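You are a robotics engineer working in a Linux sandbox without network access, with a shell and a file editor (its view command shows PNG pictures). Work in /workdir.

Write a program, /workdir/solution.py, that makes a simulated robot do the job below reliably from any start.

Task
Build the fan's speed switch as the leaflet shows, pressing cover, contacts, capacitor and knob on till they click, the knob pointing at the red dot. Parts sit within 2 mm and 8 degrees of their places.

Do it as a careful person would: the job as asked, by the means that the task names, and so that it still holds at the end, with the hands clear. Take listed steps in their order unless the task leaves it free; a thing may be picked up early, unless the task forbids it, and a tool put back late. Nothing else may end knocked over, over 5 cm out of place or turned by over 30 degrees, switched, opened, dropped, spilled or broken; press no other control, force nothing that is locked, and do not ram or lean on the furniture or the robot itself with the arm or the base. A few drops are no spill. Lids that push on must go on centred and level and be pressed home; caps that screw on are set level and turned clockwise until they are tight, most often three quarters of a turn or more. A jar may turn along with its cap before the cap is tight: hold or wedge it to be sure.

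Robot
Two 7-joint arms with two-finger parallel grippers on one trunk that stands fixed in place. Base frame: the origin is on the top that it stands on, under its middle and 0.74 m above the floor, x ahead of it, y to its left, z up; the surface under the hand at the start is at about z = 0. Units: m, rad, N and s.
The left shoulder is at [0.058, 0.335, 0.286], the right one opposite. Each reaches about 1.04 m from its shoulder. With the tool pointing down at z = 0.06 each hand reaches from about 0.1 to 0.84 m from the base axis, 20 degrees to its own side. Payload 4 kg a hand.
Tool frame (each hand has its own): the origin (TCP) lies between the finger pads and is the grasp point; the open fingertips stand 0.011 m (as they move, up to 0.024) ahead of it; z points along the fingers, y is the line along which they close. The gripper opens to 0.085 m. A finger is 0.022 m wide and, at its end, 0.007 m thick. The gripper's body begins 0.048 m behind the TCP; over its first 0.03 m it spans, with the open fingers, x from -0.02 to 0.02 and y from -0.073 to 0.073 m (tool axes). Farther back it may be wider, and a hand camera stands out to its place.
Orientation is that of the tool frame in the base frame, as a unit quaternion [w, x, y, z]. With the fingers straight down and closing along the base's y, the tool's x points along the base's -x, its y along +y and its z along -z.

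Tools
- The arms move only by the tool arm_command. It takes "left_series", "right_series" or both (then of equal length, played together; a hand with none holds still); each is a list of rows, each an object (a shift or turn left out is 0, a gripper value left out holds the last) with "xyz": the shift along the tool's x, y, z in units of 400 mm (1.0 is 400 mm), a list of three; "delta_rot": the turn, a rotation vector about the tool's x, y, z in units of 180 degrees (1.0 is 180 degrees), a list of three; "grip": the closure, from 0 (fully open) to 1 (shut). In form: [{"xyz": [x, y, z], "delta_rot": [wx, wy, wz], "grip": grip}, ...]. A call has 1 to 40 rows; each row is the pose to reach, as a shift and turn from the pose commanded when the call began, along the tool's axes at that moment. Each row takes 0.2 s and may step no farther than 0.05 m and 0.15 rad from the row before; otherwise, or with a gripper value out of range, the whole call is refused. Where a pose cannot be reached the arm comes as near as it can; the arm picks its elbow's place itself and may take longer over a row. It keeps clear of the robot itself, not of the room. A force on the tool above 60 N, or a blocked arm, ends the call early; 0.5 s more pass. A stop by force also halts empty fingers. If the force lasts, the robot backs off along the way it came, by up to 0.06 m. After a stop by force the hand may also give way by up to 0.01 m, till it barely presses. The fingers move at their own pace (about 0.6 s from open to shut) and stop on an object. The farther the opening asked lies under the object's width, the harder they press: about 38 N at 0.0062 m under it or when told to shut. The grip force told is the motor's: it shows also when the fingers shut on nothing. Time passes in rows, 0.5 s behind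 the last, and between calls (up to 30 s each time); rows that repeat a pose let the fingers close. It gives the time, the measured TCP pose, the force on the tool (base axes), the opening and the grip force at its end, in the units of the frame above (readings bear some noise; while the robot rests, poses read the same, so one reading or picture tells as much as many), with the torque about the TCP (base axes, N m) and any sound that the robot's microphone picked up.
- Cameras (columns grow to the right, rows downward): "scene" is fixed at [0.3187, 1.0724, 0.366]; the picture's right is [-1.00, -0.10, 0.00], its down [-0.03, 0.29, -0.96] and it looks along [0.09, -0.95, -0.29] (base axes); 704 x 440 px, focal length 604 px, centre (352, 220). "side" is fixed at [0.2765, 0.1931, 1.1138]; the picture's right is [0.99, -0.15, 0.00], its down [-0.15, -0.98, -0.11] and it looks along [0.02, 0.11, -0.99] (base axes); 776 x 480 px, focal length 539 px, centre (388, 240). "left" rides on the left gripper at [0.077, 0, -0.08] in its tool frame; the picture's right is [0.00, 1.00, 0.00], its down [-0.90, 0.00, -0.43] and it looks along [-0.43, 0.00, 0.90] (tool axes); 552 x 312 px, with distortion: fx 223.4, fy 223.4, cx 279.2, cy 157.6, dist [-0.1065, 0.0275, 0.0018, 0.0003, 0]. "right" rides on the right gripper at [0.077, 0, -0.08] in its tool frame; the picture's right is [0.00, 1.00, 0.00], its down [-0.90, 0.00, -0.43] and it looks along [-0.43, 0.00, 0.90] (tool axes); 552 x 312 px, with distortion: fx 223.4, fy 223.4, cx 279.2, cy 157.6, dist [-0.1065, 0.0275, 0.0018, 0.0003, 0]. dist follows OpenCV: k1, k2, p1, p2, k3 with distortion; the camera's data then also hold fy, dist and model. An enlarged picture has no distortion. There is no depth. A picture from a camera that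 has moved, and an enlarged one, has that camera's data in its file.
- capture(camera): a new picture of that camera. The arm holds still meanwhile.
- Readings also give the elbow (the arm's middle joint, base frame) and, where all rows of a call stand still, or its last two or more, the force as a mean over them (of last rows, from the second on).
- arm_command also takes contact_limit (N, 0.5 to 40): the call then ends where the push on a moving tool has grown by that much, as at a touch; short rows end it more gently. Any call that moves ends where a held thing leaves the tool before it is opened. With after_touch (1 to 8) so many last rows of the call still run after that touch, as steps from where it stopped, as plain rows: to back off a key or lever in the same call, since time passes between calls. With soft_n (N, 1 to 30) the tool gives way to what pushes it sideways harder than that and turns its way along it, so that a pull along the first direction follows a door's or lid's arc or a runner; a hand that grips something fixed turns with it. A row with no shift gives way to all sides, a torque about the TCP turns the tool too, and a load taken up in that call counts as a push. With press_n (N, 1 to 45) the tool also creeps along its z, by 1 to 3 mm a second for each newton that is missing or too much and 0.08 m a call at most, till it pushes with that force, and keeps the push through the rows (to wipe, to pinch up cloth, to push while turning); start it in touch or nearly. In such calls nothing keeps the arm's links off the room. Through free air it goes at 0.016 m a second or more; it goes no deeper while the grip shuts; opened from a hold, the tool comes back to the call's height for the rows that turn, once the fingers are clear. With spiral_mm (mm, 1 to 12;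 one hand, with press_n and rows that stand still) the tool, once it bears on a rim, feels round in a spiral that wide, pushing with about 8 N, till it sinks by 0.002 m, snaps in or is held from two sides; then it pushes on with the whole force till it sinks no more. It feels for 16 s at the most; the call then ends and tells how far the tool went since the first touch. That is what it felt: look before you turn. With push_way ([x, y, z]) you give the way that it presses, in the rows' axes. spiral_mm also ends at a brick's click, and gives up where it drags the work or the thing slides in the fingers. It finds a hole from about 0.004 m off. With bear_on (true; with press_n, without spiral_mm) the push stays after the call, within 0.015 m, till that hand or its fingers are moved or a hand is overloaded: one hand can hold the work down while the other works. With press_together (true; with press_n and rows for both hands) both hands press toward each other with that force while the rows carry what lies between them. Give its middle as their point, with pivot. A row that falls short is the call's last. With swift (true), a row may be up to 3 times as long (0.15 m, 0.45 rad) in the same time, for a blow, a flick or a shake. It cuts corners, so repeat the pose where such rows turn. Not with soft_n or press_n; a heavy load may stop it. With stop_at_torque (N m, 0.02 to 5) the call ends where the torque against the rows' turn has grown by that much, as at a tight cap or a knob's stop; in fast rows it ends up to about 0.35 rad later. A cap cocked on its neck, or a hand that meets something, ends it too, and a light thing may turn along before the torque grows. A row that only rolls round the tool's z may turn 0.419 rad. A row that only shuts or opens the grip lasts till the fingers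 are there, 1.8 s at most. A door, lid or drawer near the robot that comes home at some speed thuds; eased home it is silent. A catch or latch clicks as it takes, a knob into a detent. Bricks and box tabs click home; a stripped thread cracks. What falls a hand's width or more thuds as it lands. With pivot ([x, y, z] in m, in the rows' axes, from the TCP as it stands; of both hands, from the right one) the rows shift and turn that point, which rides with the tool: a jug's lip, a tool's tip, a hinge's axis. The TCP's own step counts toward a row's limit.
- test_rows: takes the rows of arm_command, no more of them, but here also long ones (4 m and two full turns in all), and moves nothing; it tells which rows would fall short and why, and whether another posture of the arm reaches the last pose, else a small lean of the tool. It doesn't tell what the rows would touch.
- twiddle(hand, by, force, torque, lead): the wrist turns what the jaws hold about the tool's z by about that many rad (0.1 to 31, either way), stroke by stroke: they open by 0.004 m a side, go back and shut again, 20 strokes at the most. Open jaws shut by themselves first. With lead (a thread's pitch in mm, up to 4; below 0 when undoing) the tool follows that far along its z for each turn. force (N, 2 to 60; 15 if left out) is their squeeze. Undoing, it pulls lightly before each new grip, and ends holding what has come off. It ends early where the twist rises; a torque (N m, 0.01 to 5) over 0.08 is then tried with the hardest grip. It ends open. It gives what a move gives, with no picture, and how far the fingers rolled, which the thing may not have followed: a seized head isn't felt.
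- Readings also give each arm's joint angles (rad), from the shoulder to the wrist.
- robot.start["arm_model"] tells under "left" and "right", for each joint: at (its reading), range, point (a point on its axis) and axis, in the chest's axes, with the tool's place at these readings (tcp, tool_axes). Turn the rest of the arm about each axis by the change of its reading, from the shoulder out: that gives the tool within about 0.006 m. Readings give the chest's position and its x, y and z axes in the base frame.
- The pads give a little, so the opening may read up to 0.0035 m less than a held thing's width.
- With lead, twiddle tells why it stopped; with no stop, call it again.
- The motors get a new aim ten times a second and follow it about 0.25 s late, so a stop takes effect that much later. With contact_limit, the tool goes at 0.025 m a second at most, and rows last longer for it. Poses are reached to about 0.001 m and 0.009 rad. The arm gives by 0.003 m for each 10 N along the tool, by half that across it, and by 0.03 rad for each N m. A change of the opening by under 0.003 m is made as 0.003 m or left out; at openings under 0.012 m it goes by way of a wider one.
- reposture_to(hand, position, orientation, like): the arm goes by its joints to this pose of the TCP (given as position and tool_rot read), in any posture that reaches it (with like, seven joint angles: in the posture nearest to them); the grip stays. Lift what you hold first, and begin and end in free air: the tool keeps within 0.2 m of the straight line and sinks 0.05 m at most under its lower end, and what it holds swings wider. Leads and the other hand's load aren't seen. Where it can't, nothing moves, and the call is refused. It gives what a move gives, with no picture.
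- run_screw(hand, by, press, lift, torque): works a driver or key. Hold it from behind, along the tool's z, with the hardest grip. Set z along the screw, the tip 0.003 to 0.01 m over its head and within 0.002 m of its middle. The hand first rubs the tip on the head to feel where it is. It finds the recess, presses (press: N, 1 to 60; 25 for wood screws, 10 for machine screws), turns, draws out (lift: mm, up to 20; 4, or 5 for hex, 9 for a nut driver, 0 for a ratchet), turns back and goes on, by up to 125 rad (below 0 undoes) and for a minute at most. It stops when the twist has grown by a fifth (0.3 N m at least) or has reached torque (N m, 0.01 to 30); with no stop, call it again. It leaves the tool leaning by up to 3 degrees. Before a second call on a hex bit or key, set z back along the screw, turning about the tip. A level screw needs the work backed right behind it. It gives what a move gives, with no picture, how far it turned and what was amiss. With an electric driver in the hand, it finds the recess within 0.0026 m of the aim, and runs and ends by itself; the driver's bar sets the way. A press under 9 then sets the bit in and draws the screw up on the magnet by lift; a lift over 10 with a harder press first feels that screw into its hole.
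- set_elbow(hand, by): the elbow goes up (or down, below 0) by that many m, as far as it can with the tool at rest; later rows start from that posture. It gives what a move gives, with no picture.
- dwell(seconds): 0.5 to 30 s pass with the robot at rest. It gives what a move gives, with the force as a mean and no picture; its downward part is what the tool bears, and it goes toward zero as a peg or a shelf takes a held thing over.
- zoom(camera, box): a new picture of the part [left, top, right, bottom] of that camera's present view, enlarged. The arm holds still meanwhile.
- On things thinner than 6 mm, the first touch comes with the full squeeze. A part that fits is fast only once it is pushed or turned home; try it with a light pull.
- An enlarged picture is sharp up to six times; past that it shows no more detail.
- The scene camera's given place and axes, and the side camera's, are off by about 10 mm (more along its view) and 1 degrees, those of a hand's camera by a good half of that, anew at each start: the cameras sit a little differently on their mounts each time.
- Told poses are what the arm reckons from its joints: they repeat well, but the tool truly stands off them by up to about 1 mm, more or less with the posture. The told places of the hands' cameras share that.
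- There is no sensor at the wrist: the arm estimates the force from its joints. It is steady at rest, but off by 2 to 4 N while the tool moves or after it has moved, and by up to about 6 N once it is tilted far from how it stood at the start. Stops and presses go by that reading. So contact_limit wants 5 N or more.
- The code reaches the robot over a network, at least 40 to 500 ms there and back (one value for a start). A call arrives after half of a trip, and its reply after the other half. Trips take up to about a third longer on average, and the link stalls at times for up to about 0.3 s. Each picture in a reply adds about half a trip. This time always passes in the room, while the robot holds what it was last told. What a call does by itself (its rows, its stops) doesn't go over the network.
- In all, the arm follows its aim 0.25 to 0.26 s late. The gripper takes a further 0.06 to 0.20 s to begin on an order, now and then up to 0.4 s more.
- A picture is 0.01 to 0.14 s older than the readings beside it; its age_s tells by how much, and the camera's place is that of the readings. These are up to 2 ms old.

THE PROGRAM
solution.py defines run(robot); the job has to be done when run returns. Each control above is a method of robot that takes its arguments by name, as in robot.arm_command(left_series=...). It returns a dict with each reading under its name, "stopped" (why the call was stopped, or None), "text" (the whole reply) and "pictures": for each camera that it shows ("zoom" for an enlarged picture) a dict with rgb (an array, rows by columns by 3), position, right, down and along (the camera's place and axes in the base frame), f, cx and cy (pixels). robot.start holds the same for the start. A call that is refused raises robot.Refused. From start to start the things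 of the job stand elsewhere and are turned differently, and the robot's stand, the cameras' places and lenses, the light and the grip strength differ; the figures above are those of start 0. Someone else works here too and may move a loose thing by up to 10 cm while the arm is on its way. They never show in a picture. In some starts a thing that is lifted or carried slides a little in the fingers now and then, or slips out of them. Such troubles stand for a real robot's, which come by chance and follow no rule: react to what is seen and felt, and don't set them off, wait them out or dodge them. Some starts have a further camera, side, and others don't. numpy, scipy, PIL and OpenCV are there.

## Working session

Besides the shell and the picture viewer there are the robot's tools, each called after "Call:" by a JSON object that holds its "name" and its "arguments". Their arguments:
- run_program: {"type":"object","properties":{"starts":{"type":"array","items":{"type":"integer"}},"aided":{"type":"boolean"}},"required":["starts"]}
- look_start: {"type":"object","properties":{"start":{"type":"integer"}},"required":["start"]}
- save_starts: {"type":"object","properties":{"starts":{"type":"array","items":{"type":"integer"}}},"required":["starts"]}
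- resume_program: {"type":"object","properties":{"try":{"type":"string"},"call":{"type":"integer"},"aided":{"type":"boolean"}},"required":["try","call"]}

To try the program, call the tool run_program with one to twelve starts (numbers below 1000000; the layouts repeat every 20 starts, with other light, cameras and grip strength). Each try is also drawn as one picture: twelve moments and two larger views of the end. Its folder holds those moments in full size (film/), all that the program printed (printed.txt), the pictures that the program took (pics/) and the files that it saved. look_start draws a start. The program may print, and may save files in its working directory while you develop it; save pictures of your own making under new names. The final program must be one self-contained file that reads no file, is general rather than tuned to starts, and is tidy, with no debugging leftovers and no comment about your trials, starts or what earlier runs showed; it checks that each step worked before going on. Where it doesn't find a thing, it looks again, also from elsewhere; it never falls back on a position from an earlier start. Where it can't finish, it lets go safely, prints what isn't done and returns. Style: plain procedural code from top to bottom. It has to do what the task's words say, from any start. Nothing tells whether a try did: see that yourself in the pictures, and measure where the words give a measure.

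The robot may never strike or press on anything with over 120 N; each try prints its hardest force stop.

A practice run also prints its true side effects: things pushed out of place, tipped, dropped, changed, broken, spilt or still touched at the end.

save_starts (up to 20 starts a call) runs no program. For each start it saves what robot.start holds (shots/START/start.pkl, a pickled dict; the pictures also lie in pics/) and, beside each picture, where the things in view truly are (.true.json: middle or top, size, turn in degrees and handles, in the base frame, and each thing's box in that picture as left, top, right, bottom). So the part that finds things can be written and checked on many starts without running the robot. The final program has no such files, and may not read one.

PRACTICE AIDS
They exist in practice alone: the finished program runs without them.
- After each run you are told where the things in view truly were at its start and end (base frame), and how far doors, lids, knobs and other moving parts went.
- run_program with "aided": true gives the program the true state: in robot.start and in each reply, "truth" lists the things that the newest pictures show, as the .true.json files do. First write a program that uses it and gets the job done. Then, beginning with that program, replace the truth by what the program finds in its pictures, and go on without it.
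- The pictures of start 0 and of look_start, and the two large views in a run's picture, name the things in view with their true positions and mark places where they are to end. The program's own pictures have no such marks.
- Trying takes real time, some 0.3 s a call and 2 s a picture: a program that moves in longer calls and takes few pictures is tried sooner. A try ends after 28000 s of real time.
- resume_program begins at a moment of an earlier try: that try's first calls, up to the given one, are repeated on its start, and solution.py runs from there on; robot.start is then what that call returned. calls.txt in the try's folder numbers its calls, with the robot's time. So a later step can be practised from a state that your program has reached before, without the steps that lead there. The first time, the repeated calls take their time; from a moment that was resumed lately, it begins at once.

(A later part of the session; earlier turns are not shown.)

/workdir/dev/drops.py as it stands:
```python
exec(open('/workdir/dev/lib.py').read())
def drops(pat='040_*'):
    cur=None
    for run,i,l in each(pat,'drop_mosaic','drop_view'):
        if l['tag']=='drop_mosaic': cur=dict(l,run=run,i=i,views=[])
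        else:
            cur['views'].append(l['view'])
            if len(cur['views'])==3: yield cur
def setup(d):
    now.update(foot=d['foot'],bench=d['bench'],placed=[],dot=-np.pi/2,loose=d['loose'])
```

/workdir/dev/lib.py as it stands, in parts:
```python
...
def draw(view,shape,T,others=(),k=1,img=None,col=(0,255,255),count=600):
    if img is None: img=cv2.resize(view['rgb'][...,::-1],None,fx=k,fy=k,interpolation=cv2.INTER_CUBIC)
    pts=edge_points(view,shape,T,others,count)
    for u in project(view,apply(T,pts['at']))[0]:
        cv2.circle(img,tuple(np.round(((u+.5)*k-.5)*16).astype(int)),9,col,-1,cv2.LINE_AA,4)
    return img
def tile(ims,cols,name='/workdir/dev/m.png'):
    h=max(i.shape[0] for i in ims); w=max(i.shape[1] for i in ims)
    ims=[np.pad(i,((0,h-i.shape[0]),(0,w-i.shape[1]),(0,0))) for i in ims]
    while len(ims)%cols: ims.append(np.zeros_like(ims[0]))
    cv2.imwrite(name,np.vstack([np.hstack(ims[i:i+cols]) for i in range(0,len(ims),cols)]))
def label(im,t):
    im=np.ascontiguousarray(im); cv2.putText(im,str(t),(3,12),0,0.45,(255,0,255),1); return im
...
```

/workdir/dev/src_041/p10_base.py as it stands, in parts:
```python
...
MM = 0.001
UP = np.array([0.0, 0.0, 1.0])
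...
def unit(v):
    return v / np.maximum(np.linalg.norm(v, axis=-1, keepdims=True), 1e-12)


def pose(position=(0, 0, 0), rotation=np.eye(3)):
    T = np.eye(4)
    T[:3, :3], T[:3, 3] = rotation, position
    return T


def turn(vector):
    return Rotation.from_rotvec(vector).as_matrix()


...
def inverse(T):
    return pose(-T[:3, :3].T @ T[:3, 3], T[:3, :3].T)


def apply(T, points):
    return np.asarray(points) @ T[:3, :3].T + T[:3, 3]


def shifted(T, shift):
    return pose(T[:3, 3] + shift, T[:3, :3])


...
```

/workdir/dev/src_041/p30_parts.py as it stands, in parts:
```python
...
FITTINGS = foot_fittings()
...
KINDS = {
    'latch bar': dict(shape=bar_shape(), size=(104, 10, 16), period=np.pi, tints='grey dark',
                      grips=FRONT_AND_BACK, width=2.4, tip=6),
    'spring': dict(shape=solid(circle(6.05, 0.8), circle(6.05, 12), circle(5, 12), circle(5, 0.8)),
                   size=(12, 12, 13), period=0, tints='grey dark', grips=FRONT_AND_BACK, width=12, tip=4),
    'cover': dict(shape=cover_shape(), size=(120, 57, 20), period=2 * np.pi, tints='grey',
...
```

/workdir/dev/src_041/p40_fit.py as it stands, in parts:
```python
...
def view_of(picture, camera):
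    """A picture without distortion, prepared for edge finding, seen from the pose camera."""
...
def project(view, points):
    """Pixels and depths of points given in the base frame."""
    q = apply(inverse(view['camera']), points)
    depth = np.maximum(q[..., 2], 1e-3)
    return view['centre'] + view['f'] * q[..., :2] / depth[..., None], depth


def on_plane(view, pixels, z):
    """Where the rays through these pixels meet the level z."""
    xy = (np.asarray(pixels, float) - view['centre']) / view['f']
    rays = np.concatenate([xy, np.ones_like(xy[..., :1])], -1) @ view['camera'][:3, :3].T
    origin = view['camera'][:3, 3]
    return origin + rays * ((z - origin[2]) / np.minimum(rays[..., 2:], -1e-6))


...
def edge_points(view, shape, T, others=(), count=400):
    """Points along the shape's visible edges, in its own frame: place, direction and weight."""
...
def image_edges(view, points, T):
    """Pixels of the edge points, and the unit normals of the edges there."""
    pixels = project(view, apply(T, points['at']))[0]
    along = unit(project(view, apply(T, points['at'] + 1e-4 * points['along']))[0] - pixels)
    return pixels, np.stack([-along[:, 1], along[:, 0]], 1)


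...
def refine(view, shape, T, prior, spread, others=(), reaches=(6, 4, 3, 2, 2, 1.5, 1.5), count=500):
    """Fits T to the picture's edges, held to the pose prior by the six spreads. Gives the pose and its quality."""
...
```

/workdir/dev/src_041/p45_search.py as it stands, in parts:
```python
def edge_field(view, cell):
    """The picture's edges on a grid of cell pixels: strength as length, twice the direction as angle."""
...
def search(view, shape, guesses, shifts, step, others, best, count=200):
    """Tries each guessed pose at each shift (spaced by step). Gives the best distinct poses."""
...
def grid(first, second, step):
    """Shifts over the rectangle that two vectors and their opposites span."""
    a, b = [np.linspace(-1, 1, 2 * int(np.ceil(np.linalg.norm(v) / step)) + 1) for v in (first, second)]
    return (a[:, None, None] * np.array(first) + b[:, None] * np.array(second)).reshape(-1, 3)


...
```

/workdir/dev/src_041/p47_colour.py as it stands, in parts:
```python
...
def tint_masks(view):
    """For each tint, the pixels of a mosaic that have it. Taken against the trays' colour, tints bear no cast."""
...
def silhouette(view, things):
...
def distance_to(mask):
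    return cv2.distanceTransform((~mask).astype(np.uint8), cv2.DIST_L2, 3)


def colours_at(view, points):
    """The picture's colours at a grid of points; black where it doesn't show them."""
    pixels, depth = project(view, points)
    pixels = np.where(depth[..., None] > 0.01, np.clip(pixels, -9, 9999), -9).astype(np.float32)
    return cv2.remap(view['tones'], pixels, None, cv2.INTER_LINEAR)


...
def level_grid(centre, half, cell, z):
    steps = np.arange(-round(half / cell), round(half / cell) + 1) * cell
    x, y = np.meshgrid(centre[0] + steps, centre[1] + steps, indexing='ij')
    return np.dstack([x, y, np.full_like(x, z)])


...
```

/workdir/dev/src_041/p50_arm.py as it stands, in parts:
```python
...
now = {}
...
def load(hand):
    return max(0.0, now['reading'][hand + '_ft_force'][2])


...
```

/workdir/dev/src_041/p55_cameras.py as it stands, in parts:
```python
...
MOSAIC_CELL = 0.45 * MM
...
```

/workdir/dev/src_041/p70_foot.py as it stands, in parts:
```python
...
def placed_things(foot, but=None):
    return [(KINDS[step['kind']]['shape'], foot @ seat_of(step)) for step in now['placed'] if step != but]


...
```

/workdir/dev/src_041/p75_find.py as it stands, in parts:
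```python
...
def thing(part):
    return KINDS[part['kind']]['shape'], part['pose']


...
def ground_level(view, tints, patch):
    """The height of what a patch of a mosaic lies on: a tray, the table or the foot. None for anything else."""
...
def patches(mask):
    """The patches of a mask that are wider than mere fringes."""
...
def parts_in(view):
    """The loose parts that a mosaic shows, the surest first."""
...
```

```bash
cd /workdir && cat > dev/f_any.py <<'E'
def middle_of(kind):
    return KINDS[kind]['size'][2] / 2 * MM * UP

def any_pose(views, kind, middle, N=2500, best=24, div=14, verbose=False):
    shape, size = KINDS[kind]['shape'], max(KINDS[kind]['size']) * MM
    built = [(FITTINGS, now['foot']), *placed_things(now['foot'])]
    step = np.clip(size / div, 1.2 * MM, 4*MM)
    guesses = [pose(middle, R) @ pose(-middle_of(kind)) for R in Rotation.random(N, 0).as_matrix()]
    right, down, along = views[0]['camera'][:3, :3].T
    ray = unit(middle - views[0]['camera'][:3, 3])
    span = 8*MM + size/10
    fits = []
    for T in search(views[0], shape, guesses, grid(span * right, span * down, step), step, [], best, 120):
        T = search(views[1], shape, [T], np.linspace(-1, 1, 25)[:, None] * 12*MM * ray, step, [], 1)[0]
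        for k in (3, 1.5, 0.7, 0.4):
            qualities = []
            for view in views:
                pixels = k * step/2 * view['f'] / project(view, middle)[1]
                T, quality = refine(view, shape, T, T, np.repeat((k * step, k * step / size * 2), 3), [view['fingers'], *built], (max(1.5, min(pixels,14)),) * 2, 250)
                qualities.append(quality)
        fits.append((T, np.mean(qualities)))
    return max(fits, key=lambda fit: fit[1])
E
cat > dev/t_d3.py <<'E'
exec(open('/workdir/dev/drops.py').read()); exec(open('/workdir/dev/f_any.py').read())
rng=np.random.default_rng(0); ims=[]
only=[int(a) for a in sys.argv[1:]]
for n,d in enumerate(drops()):
    t=d['true']; setup(d); c=np.array(t['centre'])+rng.normal(0,.003,3)
    if (only and n not in only) or (not only and t['tilt']<=3): continue
    t0=time.time(); T,q=any_pose(d['views'],d['kind'],c)
    print(n,d['kind'],'true tilt',t['tilt'],'found %.0f'%np.degrees(np.arccos(T[2,2])),'err',((apply(T,middle_of(d['kind']))-t['centre'])*1e3).round(1),'q %.2f'%q,'%.0fs'%(time.time()-t0),flush=True)
    ims.append(label(cv2.resize(draw(d['views'][2],KINDS[d['kind']]['shape'],T,count=150),None,fx=.7,fy=.7,interpolation=cv2.INTER_AREA),'%d %s %.2f'%(n,d['kind'],q)))
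tile(ims,4)
E
OMP_NUM_THREADS=1 timeout 560 python dev/t_d3.py
```

```text
1 red key true tilt 97 found 97 err [ 0.6 -0.2 -1.2] q 0.76 4s
3 contact true tilt 90 found 158 err [ 2.   0.5 -1. ] q 0.31 3s
4 capacitor true tilt 90 found 89 err [-0.7  0.1 -1.1] q 0.74 3s
7 yellow key true tilt 96 found 96 err [ 0.4 -0.5 -1.3] q 0.63 4s
8 latch bar true tilt 106 found 133 err [-0.3  6.1  6.7] q 0.33 3s
10 blue key true tilt 19 found 19 err [ 0.4 -1.1 -0.7] q 0.70 4s
11 contact true tilt 90 found 99 err [1.3 0.6 1.1] q 0.28 3s
13 cover true tilt 19 found 161 err [ 0.1 -0.4 -0.5] q 0.91 3s
19 capacitor true tilt 90 found 91 err [ 0.3 -0.7 -1. ] q 0.70 3s
21 white key true tilt 180 found 177 err [ 1.  -2.2 -0.1] q 0.40 4s
22 yellow key true tilt 96 found 74 err [-2.5  0.4  4.1] q 0.31 4s
26 contact true tilt 180 found 179 err [-0.6  0.4 -1.6] q 0.66 2s
31 red key true tilt 96 found 96 err [-0.2  0.2 -0.6] q 0.86 4s
33 contact true tilt 90 found 153 err [  4.4 -16.7 -32.5] q 0.37 3s
34 capacitor true tilt 180 found 1 err [ 0.3 -0.4 -1.3] q 0.60 2s
38 spring true tilt 180 found 165 err [ 0.2  3.4 -9.2] q 0.43 3s
42 cover true tilt 170 found 146 err [  5.5   7.8 -21.5] q 0.46 3s
52 spring true tilt 90 found 71 err [ 3.9  3.7 -0. ] q 0.49 3s
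53 blue key true tilt 49 found 50 err [ 0.6 -0.1 -1.2] q 0.75 4s
55 spring true tilt 90 found 126 err [  2.6   5.3 -12. ] q 0.47 4s
56 cover true tilt 9 found 9 err [ 0.3  0.1 -1. ] q 0.95 3s
```

View /workdir/dev/m.png

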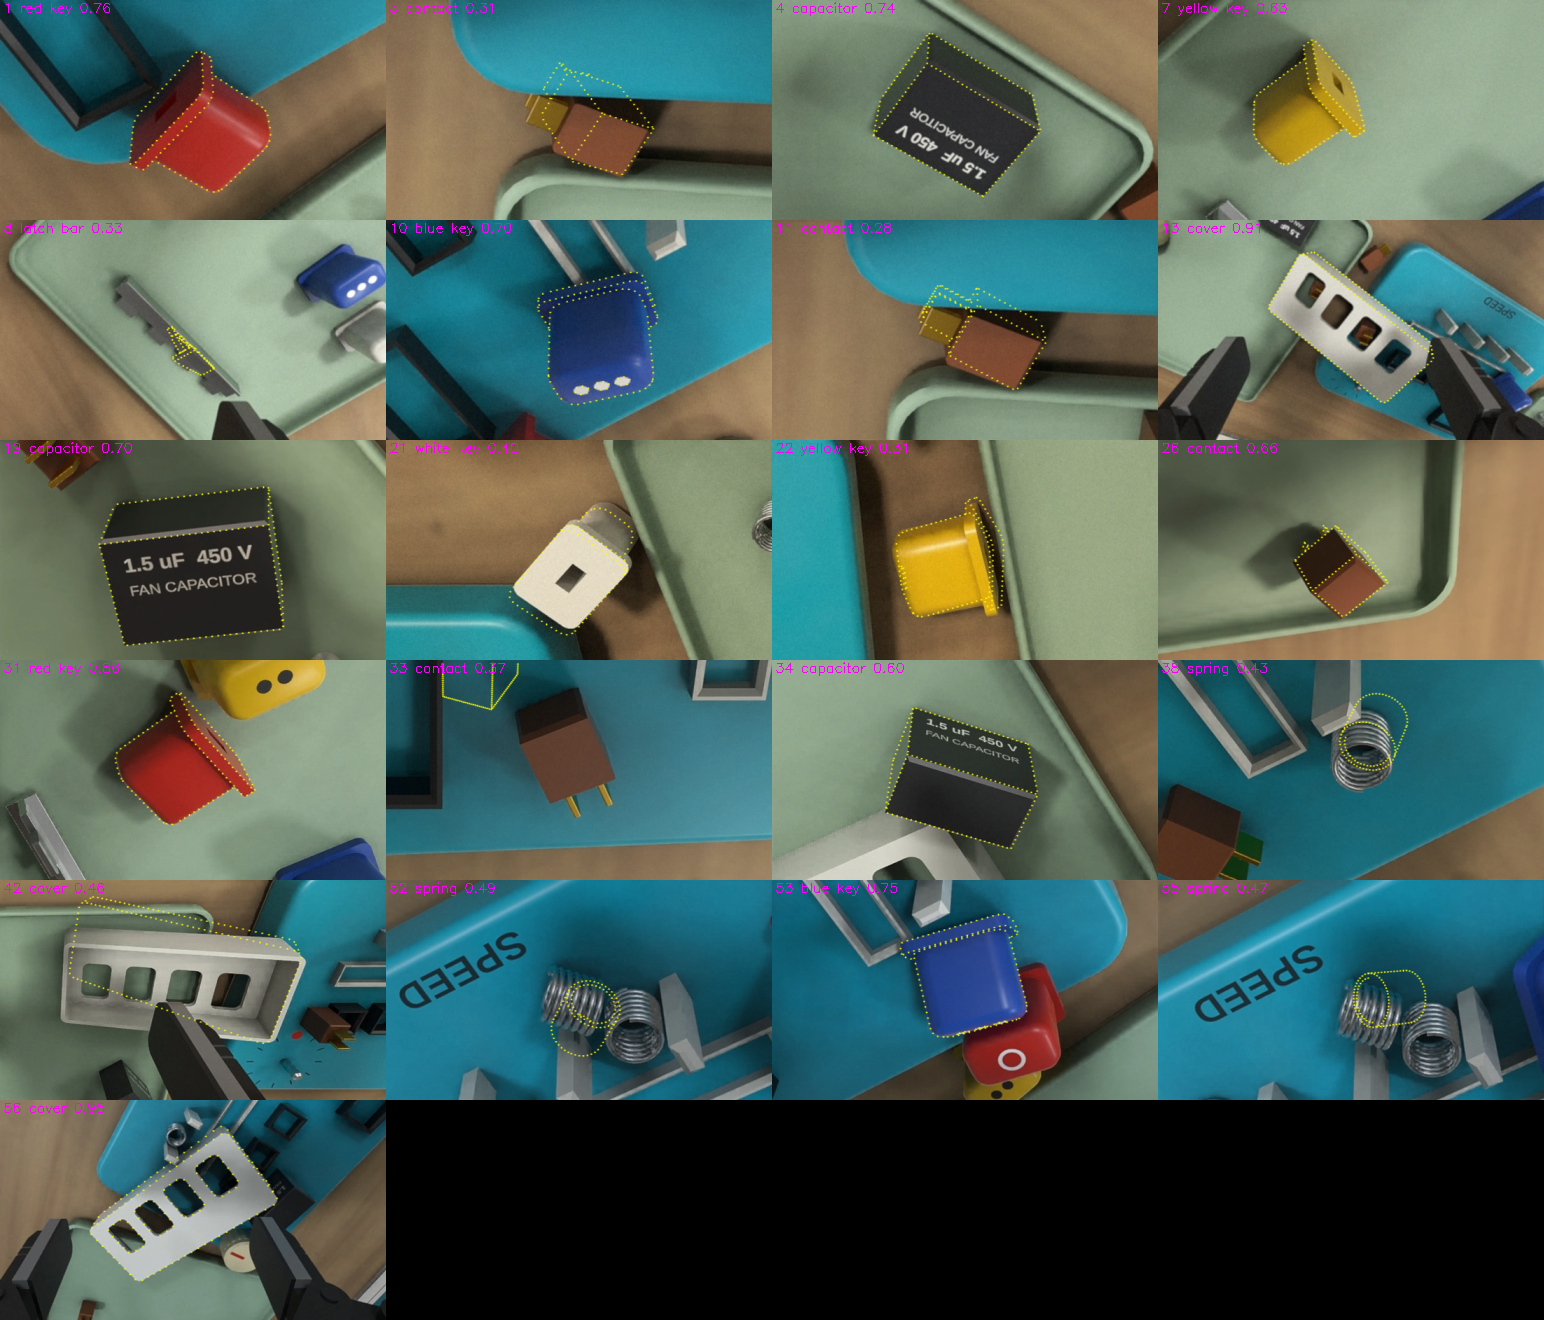

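```bash
cd /workdir && grep -n -m1 -B14 -A30 'left the tool' runs/039_start485/trace.txt | cut -c1-330; grep -l 'left the tool' runs/*/trace.txt | wc -l; grep -h 'left the tool' runs/0[0-3]*/trace.txt | awk '{print $3}' | sort | uniq -c
```

```text
25-   set_elbow 0.04300000000000004 [-1.824, -0.642, -1.347, 2.159, -0.667, 1.229, -2.051] [0.114, -0.079, 0.619] None 47.4
26-===== 0 latch bar t 47.4 call 31
27-    send l go_over 7 gap 0.0850  to [565.  336.7 170. ] err [-0.1  0.9 -0.3] F [0.0, 0.7, -0.2] op 0.0853 el [0.294 0.327 0.635] 0.01 q7 1.351  t 50.2
28-  mosaic#6 [565.  366.7   3.5]
29-  parts [('red key', [539.8, 355.8, 3.5], 45, 0.85), ('blue key', [570.9, 386.8, 3.5], 45, 0.85), ('yellow key', [508.6, 324.7, 3.5], 45, 0.83), ('white key', [602.1, 417.9, 3.5], 45, 0.8), ('spring', [527.2, 430.4, 3.5], 0, 0.73), ('spring', [496.0, 399.7, 3.5], 0, 0.72), ('spring', [558.9, 461.3, 3.5], 0, 0.69), ('spring', 
30-  odd truth []
31-  choose pick_up left cost 1.0 gap 14 lean [-0.  0.] rolls [0.81 1.12] 6.3s
32-    send l pick_up 9 gap 0.0144  to [585.  327.8 134.9] err [-0.5  0.3  0.6] F [-0.3, 2.6, -0.9] op 0.0143 el [0.322 0.28  0.611] 0.05 q7 0.452  t 64.1
33-    send l pick_up 9 gap 0.0144  to [605.1 318.7 100. ] err [-0.3  0.2  0. ] F [-1.2, 2.2, 0.6] op 0.0143 el [0.351 0.233 0.574] 0.09 q7 -0.443  t 66.7
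34-   set_elbow 0.09999999999999998 [0.176, 0.764, 0.276, 1.436, -0.229, 0.974, -0.63] [0.3489, 0.2839, 0.5879] None 68.5
35-  locate#7 sight_part latch bar q 0.76 d [-1.9 -0.9 -0.  -0.  -0.   3.5] 0.1s
36-    send l pick_up 17  {'contact_limit': 10} to [605.8 320.6  33.8] err [ 0.2  0.2 -0.3] F [0.4, 1.4, 0.9] op 0.0143 el [0.378 0.285 0.558] 0.04 q7 -0.607  t 73.4
37-  locate#8 sight_part latch bar q 0.76 d [ 0.4  0.1  0.   0.  -0.  -3.8] 0.1s
38-    send l pick_up 2 gap 0.0000  to [605.8 320.6  33.8] err [ 0.3  0.1 -0.1] F [0.4, 1.5, 0.8] op 0.0025 el [0.378 0.285 0.558] 0.04 q7 -0.607  t 75.7
39:    send l hover 13   to [378.7 228.8 105.1] err [58.5 23.1 -0.5] F [1.0, 0.8, 0.5] op 0.0 el [0.239 0.256 0.66 ] 0.04 q7 -0.826 ['stopped in row 11 (left hand): the held thing left the tool; the commanded pose is now the measured one'] t 78.7
40-!!! TROUBLE travel a move was stopped: stopped in row 11 (left hand): the held thing left the tool; the commanded pose is now the measured one
41-    send l go_over 4 gap 0.0850  to [437.2 281.9 170. ] err [-0.7  0.2  0. ] F [-0.7, 0.4, -0.7] op 0.0853 el [0.195 0.282 0.681] 0.03 q7 -0.791  t 81.1
42-  mosaic#9 [437.2 251.9 104.6]
43-  parts [('yellow key', [508.7, 324.7, 3.5], 45, 0.86), ('spring', [464.5, 368.9, 3.5], 0, 0.82), ('latch bar', [506.6, 276.8, 3.5], 54, 0.53)] 3.7s
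44-  odd truth []
45-  choose pick_up left cost 1.1 gap 14 lean [0. 0.] rolls [1.07 1.12] 2.7s
46-    send l pick_up 4 gap 0.0144  to [506.6 276.8 100. ] err [ 0.3  0.1 -0.6] F [-1.1, 0.3, -0.7] op 0.0143 el [0.287 0.258 0.633] 0.04 q7 -0.833  t 89.5
47-  locate#10 sight_part latch bar q 0.68 d [  4.8  -3.6  -0.   -0.    0.  -72.8] 0.1s
48-    send l pick_up 18  {'contact_limit': 10} to [500.9 275.1  33.8] err [ 0.  -0.6  2.5] F [-2.9, 0.0, 7.3] op 0.0143 el [0.324 0.256 0.605] 0.04 q7 -0.738  t 94.6
49-  locate#11 sight_part latch bar q 0.58 d [-1.1 -0.8 -0.   0.  -0.  -5.7] 0.1s
50-    send l pick_up 2 gap 0.0000  to [500.9 275.1  33.8] err [ 0.7 -0.7  2.3] F [-3.4, -0.6, 4.8] op 0.0099 el [0.324 0.257 0.605] 0.04 q7 -0.737  t 97.1
51-    send l pick_up 2 gap 0.0144  to [500.9 275.1  33.8] err [ 0.6 -0.7  2.4] F [-2.3, 0.0, 0.4] op 0.0143 el [0.324 0.257 0.605] 0.04 q7 -0.738  t 99.0
52-!!! TROUBLE pick_up the fingers did not get hold of the latch bar
53-    send l lift_clear 8   to [500.9 275.1 100. ] err [ 0.4 -0.4  0.9] F [-1.7, 0.7, -2.7] op 0.0143 el [0.283 0.261 0.636] 0.04 q7 -0.78  t 101.5
54-    send l go_over 4 gap 0.0850  to [506.6 306.8 170. ] err [0.4 0.3 0. ] F [0.0, 1.5, 0.3] op 0.0853 el [0.25  0.284 0.659] 0.04 q7 -0.7  t 103.8
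55-  mosaic#12 [506.6 276.8   3.5]
56-  parts [('blue key', [571.0, 387.7, 3.6], 45, 0.9), ('red key', [539.8, 356.3, 3.5], 45, 0.87), ('spring', [495.5, 400.4, 3.5], 0, 0.79), ('yellow key', [508.6, 325.1, 3.5], 44, 0.78), ('spring', [464.4, 369.1, 3.5], 0, 0.76), ('latch bar', [505.4, 277.8, 3.5], 51, 0.56)] 4.0s
57-  odd truth []
58-  choose pick_up left cost 1.7 gap 14 lean [-0. -0.] rolls [-2.14 -2.02] 4.2s
59-    send l pick_up 13 gap 0.0144  to [506.  292.4 135. ] err [ 0.4 -0.5 -0.5] F [0.3, 0.5, 0.7] op 0.0139 el [0.272 0.332 0.649] 0.02 q7 0.576  t 115.5
60-    send l pick_up 13 gap 0.0144  to [505.4 277.8 100. ] err [ 0.2 -0.3 -0.2] F [-1.6, 0.9, 0.4] op 0.0139 el [0.304 0.39  0.623] 0.09 q7 1.778  t 119.0
61-   set_elbow 0.09999999999999998 [-0.143, 0.623, -0.38, 1.787, 0.305, 0.791, 1.866] [0.3, 0.3699, 0.629] None 120.3
62-  locate#13 sight_part latch bar q 0.64 d [14.5 -0.5  0.   0.   0.  -3.5] 0.1s
63-    send l pick_up 19  {'contact_limit': 10} to [495.8 266.9  33.9] err [ 0.1 -0.3 14.5] F [-1.5, 1.9, 0.8] op 0.0139 el [0.329 0.36  0.608] 0.07 q7 1.789 ["stopped in row 17 (left hand): the force on the tool changed by as much as was asked; the commanded pose now lies on the row's line, as far along as the tool got"] t 125.
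64-!!! TROUBLE pick_up the fingers met something on their way down to the latch bar
65-    send l lift_clear 7   to [495.8 266.9 100. ] err [-0.2  0.1  0. ] F [-1.0, 0.9, -1.1] op 0.0139 el [0.297 0.366 0.632] 0.07 q7 1.827  t 127.6
66-    send l go_over 6 gap 0.0850  to [505.4 247.8 170. ] err [-0.5 -0.3  0.2] F [-0.5, 1.2, -1.0] op 0.0853 el [0.268 0.363 0.65 ] 0.07 q7 1.899  t 130.8
67-  mosaic#14 [505.4 277.8   3.5]
68-  parts [('yellow key', [485.5, 343.9, 3.5], 43, 0.86), ('red key', [539.6, 355.3, 3.4], 45, 0.84), ('spring', [464.6, 368.8, 3.5], 0, 0.69), ('latch bar', [508.3, 282.7, 3.5], 50, 0.51), ('blue key', [569.6, 384.8, 3.5], 64, 0.44)] 5.1s
69-  odd truth []
37
      1 hover
     36 lift_clear
      1 travel
```

```bash
cd /workdir && cat > dev/f_any.py <<'E'
def flat_of(piece, centre, half):
    cell=MOSAIC_CELL; floor = level_grid(centre, half, cell, 0)
    spots = project(piece, floor)[0]
    weight = np.clip(np.minimum(spots - 2, piece['size'] - 3 - spots).min(-1, keepdims=True), 0, 20)
    k=max(0.01,0.5*cell*piece['f']/project(piece,centre)[1]/2.2)
    total = weight * colours_at({**piece, 'tones': cv2.GaussianBlur(piece['rgb'],(0,0),k)}, floor); weights=weight+1e-6
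    eye = piece['camera'][:3, 3]
    flat = {'rgb': (total / weights).astype(np.uint8), 'f': eye[2] / cell,
            'cx': (eye[1] - floor[0, 0, 1]) / cell + 0.5, 'cy': (eye[0] - floor[0, 0, 0]) / cell + 0.5}
    view = view_of(flat, pose(eye, [[0, 1, 0], [1, 0, 0], [0, 0, -1]]))
    view.update({key: piece[key] for key in ('tool', 'fingers', 'tray tone')}, shown=weights[..., 0] > 1)
    return view

def middle_of(kind):
    return KINDS[kind]['size'][2] / 2 * MM * UP

def masks_of(view,kind):
    built = [(FITTINGS, now['foot']), *placed_things(now['foot'])]
    blind = (distance_to(silhouette(view, [view['fingers'], *built])) < 5) | ~view['shown']
    tints = tint_masks(view)
    return np.any([tints[tint] for tint in KINDS[kind]['tints'].split()], 0) & ~blind, blind
E
cat > dev/t_d4.py <<'E'
exec(open('/workdir/dev/drops.py').read()); exec(open('/workdir/dev/f_any.py').read())
ims=[]; D=[]
for n,d in enumerate(drops()):
    t=d['true']; setup(d); c=np.array(t['centre'])
    half=(max(KINDS[d['kind']]['size'])/2+25)*MM
    d['flats']=[flat_of(v,c,half) for v in d['views']]; d['n']=n
    D.append({k:v for k,v in d.items() if k in('n','kind','true','foot','bench','loose','at','run')})
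    if t['tilt']<=3: continue
    row=[]
    for v in d['flats']:
        m,b=masks_of(v,d['kind']); im=v['rgb'][...,::-1].copy()
        im[cv2.morphologyEx(m.astype(np.uint8),cv2.MORPH_GRADIENT,np.ones((2,2)))>0]=(255,0,255)
        row.append(cv2.resize(im,(170,170),interpolation=cv2.INTER_AREA))
    ims.append(label(np.hstack(row),'%d %s'%(n,d['kind'])))
tile(ims,3)
E
OMP_NUM_THREADS=1 timeout 560 python dev/t_d4.py
```

```text
(no output)
```

View /workdir/dev/m.png

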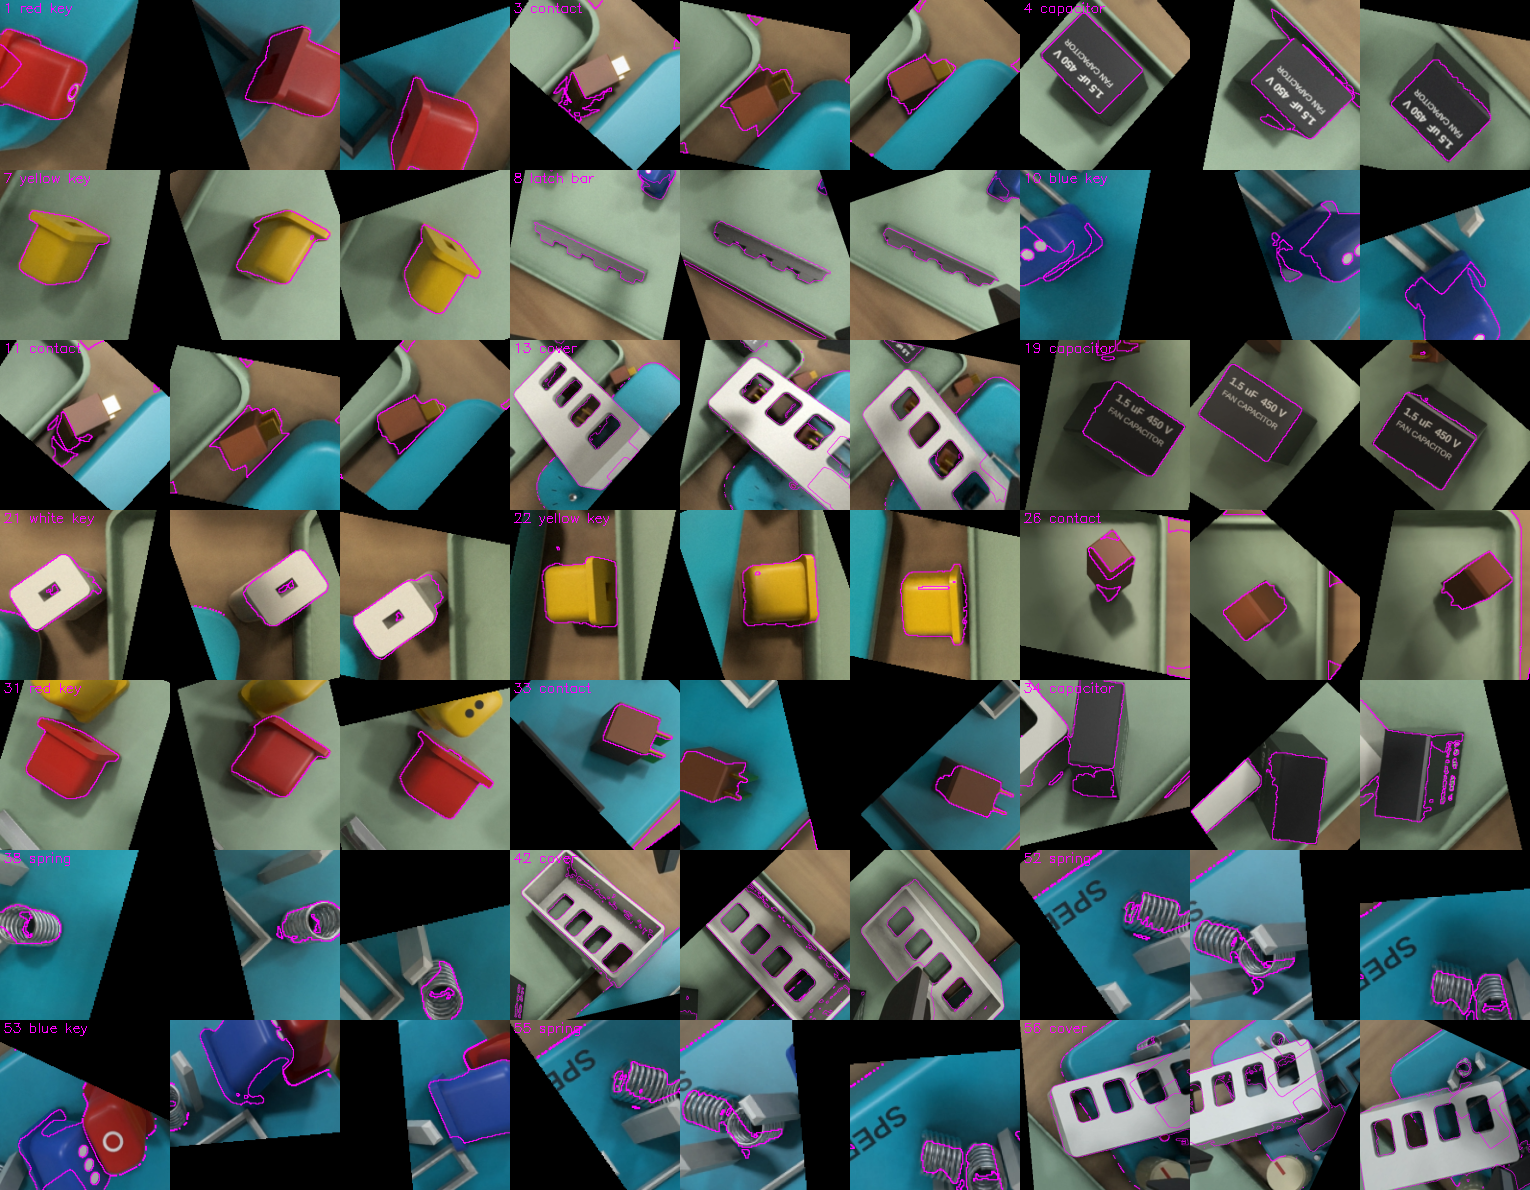

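```bash
cd /workdir && cat > dev/f_any.py <<'E'
def middle_of(kind):
    return KINDS[kind]['size'][2] / 2 * MM * UP

def edge_scores(view, shape, guesses, shifts, step, others, count):
    depth = project(view, guesses[0][:3, 3] + shifts.mean(0))[1]
    cell = max(1.0, 0.8 * step * view['f'] / depth)
    field = edge_field(view, cell)
    back = inverse(view['camera'])
    moves = (shifts @ back[:3, :3].T).astype(np.float32)
    scores = np.zeros((len(guesses), len(shifts)))
    for i, T in enumerate(guesses):
        points = edge_points(view, shape, T, others, count)
        if len(points['at']) < 12:
            continue
        normals = image_edges(view, points, T)[1]
        wanted = (points['weight'] * (normals[:, 0] - 1j * normals[:, 1]) ** 2).astype(np.complex64)
        q = apply(back @ T, points['at']).astype(np.float32)
        scale = np.float32(view['f'] / cell) / (q[:, 2] + moves[:, 2:])
        u, v = [np.clip((q[:, k] + moves[:, k:k + 1]) * scale + np.float32((view['centre'][k] + 0.5) / cell + 1),
                        0, field.shape[1 - k] - 1).astype(np.int32) for k in (0, 1)]
        scores[i] = (field[v, u] @ wanted).real / points['weight'].sum()
    return scores

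def any_pose(views, kind, middle, N=2000, best=16):
    shape, size = KINDS[kind]['shape'], max(KINDS[kind]['size']) * MM
    built = [(FITTINGS, now['foot']), *placed_things(now['foot'])]
    step = np.clip(size / 14, 1.4 * MM, 3.5*MM)
    turns=[turn(a*UP)@R for a in np.arange(0,np.pi/2,step/size*2) for R in Rotation.create_group('O').as_matrix()]+list(Rotation.random(N, 0).as_matrix())
    guesses = [pose(middle, R) @ pose(-middle_of(kind)) for R in turns]
    span = 7*MM + size/20
    shifts=np.concatenate([grid((span,0,0),(0,span,0),step)+z*UP for z in np.arange(-span,span,step)])
    scores=sum(edge_scores(v,shape,guesses,shifts,step,[],100) for v in views)
    fits = []
    for i in np.argsort(-scores.max(1))[:best]:
        T=shifted(guesses[i],shifts[scores[i].argmax()])
        for k in (2, 1, 0.5, 0.3):
            qualities = []
            for view in views:
                pixels = k * step/2 * view['f'] / project(view, middle)[1]
                T, quality = refine(view, shape, T, T, np.repeat((k * step/2, k * step / size * 2), 3), [view['fingers'], *built], (max(1.5, min(pixels,14)),) * 2, 250)
                qualities.append(quality)
        fits.append((T, np.mean(qualities)))
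    return max(fits, key=lambda fit: fit[1])
E
OMP_NUM_THREADS=1 timeout 570 python dev/t_d3.py
```

```text
1 red key true tilt 97 found 97 err [ 0.6 -0.2 -1.2] q 0.75 9s
3 contact true tilt 90 found 110 err [ 0.5 -2.5 -4.3] q 0.35 7s
4 capacitor true tilt 90 found 89 err [-0.9  0.1 -0.9] q 0.76 5s
7 yellow key true tilt 96 found 96 err [ 0.1 -0.7 -0.7] q 0.70 9s
8 latch bar true tilt 106 found 171 err [-4.1  2.3 -9.4] q 0.51 6s
10 blue key true tilt 19 found 19 err [ 0.5 -1.  -0.9] q 0.70 10s
11 contact true tilt 90 found 157 err [ 5.5 -5.4 -0.2] q 0.34 8s
13 cover true tilt 19 found 161 err [ 0.2 -0.3 -0.5] q 0.91 8s
19 capacitor true tilt 90 found 89 err [-0.8  0.1 -0.7] q 0.66 6s
21 white key true tilt 180 found 180 err [-0.2  0.3 -0. ] q 0.56 11s
22 yellow key true tilt 96 found 96 err [-0.3 -0.6 -0.5] q 0.68 11s
26 contact true tilt 180 found 179 err [-0.6  0.3 -1.6] q 0.55 9s
31 red key true tilt 96 found 96 err [-0.2  0.2 -0.6] q 0.85 11s
33 contact true tilt 90 found 91 err [ 0.2  0.5 -0.1] q 0.61 9s
34 capacitor true tilt 180 found 0 err [ 0.2 -0.1 -4.7] q 0.27 7s
38 spring true tilt 180 found 168 err [ 1.9  0.7 -7. ] q 0.57 13s
42 cover true tilt 170 found 170 err [-0.4  0.3 -0.3] q 0.94 9s
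52 spring true tilt 90 found 89 err [ 1.1  1.6 -4.9] q 0.50 13s
53 blue key true tilt 49 found 49 err [ 0.6  0.  -1.4] q 0.76 11s
55 spring true tilt 90 found 112 err [ 0.6  1.7 -5.5] q 0.48 12s
56 cover true tilt 9 found 9 err [ 0.4  0.1 -1.1] q 0.95 8s
```

View /workdir/dev/m.png

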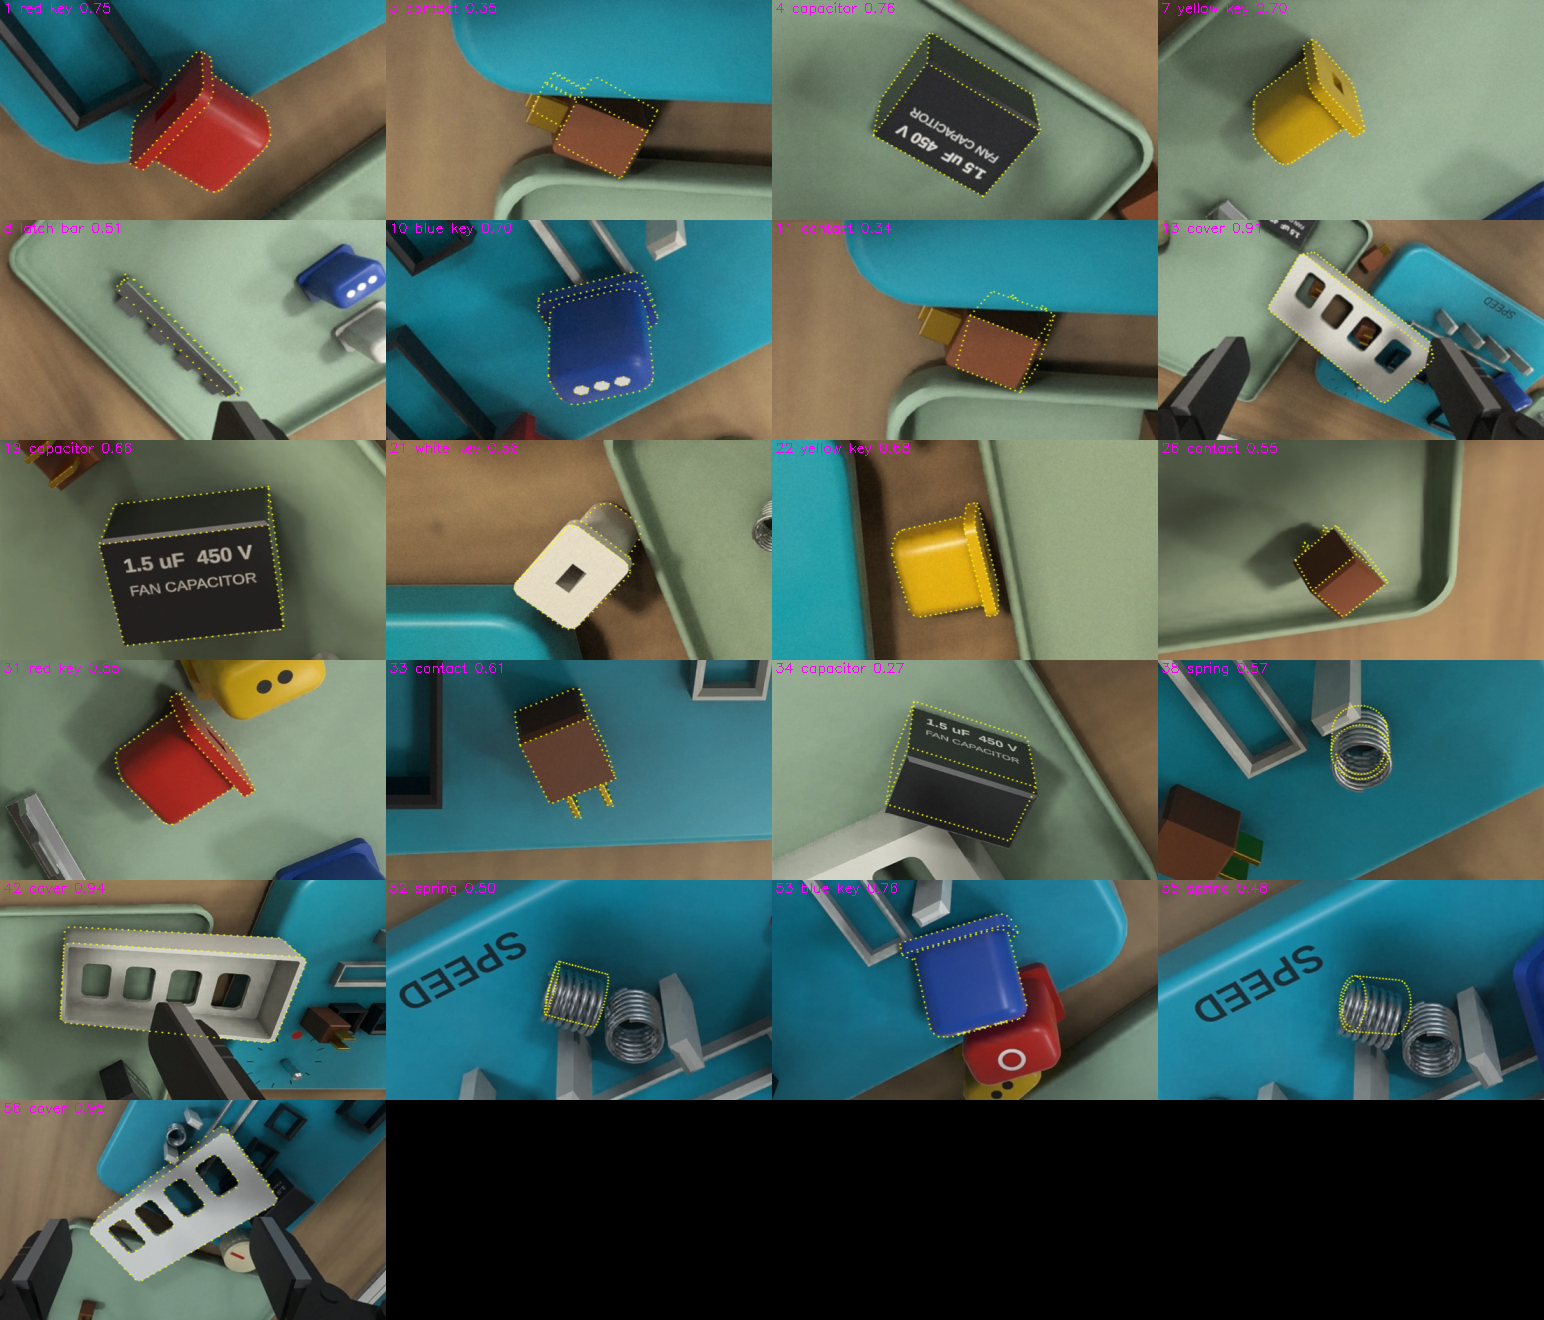

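```bash
cd /workdir && cat >> dev/f_any.py <<'E'

SURE=0.6
def stray_places(view, kind):
    sure = [thing(part) for part in now['loose'] if part['score'] > SURE]
    known = silhouette(view, [view['fingers'], (FITTINGS, now['foot']), *placed_things(now['foot']), *sure])
    tints, places = tint_masks(view), []
    mask = np.any([tints[tint] for tint in KINDS[kind]['tints'].split()], 0) & (distance_to(known) > 5) & view['shown']
    width, depth, height = KINDS[kind]['size']
    for patch in patches(mask):
        level = ground_level(view, tints, patch)
        if level is not None:
            z = level + min(depth, height) / 2 * MM
            spots = on_plane(view, np.argwhere(patch)[:, ::-1], z)
            misfit = abs(np.log(patch.sum() * (MOSAIC_CELL / MM) ** 2 / (width * max(depth, height))))
            places.append((misfit, (spots.min(0) + spots.max(0)) / 2, level))
    return sorted(places, key=lambda p:p[0])
E
cat > dev/t_d5.py <<'E'
exec(open('/workdir/dev/drops.py').read()); exec(open('/workdir/dev/f_any.py').read())
import os
C='/workdir/dev/drop_parts.pkl'; cache=pickle.load(open(C,'rb')) if os.path.exists(C) else {}
for n,d in enumerate(drops()):
    t=d['true']; setup(d); c=np.array(t['centre'])
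    if n not in cache: cache[n]=parts_in(d['view'])
    now['loose']=cache[n]
    mine=[round(float(p['score']),2) for p in cache[n] if p['kind']==d['kind'] and np.linalg.norm(p['pose'][:2,3]-c[:2])<.02]
    P=stray_places(d['view'],d['kind'])
    if t['tilt']>3 or not mine or max(mine)<SURE: print(n,d['kind'],t['tilt'],mine,[('*' if np.linalg.norm((p-c)[:2])<.025 else '')+'%.1f'%m+(str(((p-c)*1e3).round().astype(int).tolist()) if np.linalg.norm((p-c)[:2])<.025 else '') for m,p,l in P],flush=True)
pickle.dump(cache,open(C,'wb'))
E
OMP_NUM_THREADS=1 timeout 570 python dev/t_d5.py
```

```text
1 red key 97 [] ['*0.5[-1, 2, 4]']
2 contact 0 [0.5] ['0.4', '*0.7[-12, 6, -25]', '2.1', '2.2', '2.4', '2.6']
3 contact 90 [] ['0.6', '1.1', '1.9', '2.1', '2.4', '2.6']
4 capacitor 90 [] ['*0.6[-6, 14, 0]', '1.6', '2.0', '2.9', '3.0']
7 yellow key 96 [] ['*0.4[0, 0, -1]']
8 latch bar 106 [] ['*0.4[-1, 0, 2]', '0.5', '2.2', '2.3', '3.9']
10 blue key 19 [] ['*0.3[4, -3, -2]']
11 contact 90 [] ['0.3', '*0.6[8, -10, 0]', '2.4', '2.6']
13 cover 19 [] ['*0.0[-4, -9, -19]', '1.7']
18 contact 0 [0.57, 0.43] ['0.1', '0.6', '*0.6[-10, 1, -5]', '2.5']
19 capacitor 90 [0.37] ['*0.2[0, 2, 0]', '0.4', '0.7', '0.9', '1.9', '1.9', '3.0', '3.2']
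21 white key 180 [0.37] ['*0.2[-3, -6, 0]', '0.4', '1.5', '2.5']
22 yellow key 96 [0.38] ['*0.5[0, 0, 4]']
26 contact 180 [] ['1.4', '*1.6[1, 1, -5]', '2.4']
27 spring 0 [] ['0.2', '*0.2[2, 2, -1]', '0.5', '0.5', '1.0', '1.1', '1.5', '1.9']
31 red key 96 [] ['*0.5[-2, 5, 3]']
33 contact 90 [] ['*0.1[-1, -1, 1]', '2.5']
34 capacitor 180 [] ['0.5', '0.7', '0.7', '1.3', '1.9', '2.9']
37 latch bar 0 [0.55] ['*0.5[-3, 2, -3]', '1.3', '2.9', '3.5', '3.8', '4.4']
38 spring 180 [0.67] ['1.1', '1.1', '1.4', '1.5', '1.7']
42 cover 170 [] ['*0.1[-9, 5, -10]', '1.3']
43 spring 0 [] ['0.7', '*1.0[-3, -2, -1]', '1.1', '1.4', '*1.4[4, 3, -1]']
52 spring 90 [0.48] ['0.2', '*0.4[0, 5, 0]', '0.9', '1.1', '1.3', '*1.4[9, 17, 0]', '1.8']
53 blue key 49 [] ['*0.3[1, -1, -3]', '1.7', '3.2', '3.3']
55 spring 90 [0.48] ['0.2', '*0.2[-1, 0, 0]', '0.4', '1.3', '1.4', '1.6']
56 cover 9 [] ['*0.2[1, -13, -6]', '1.4', '3.5', '3.5', '4.6']
```

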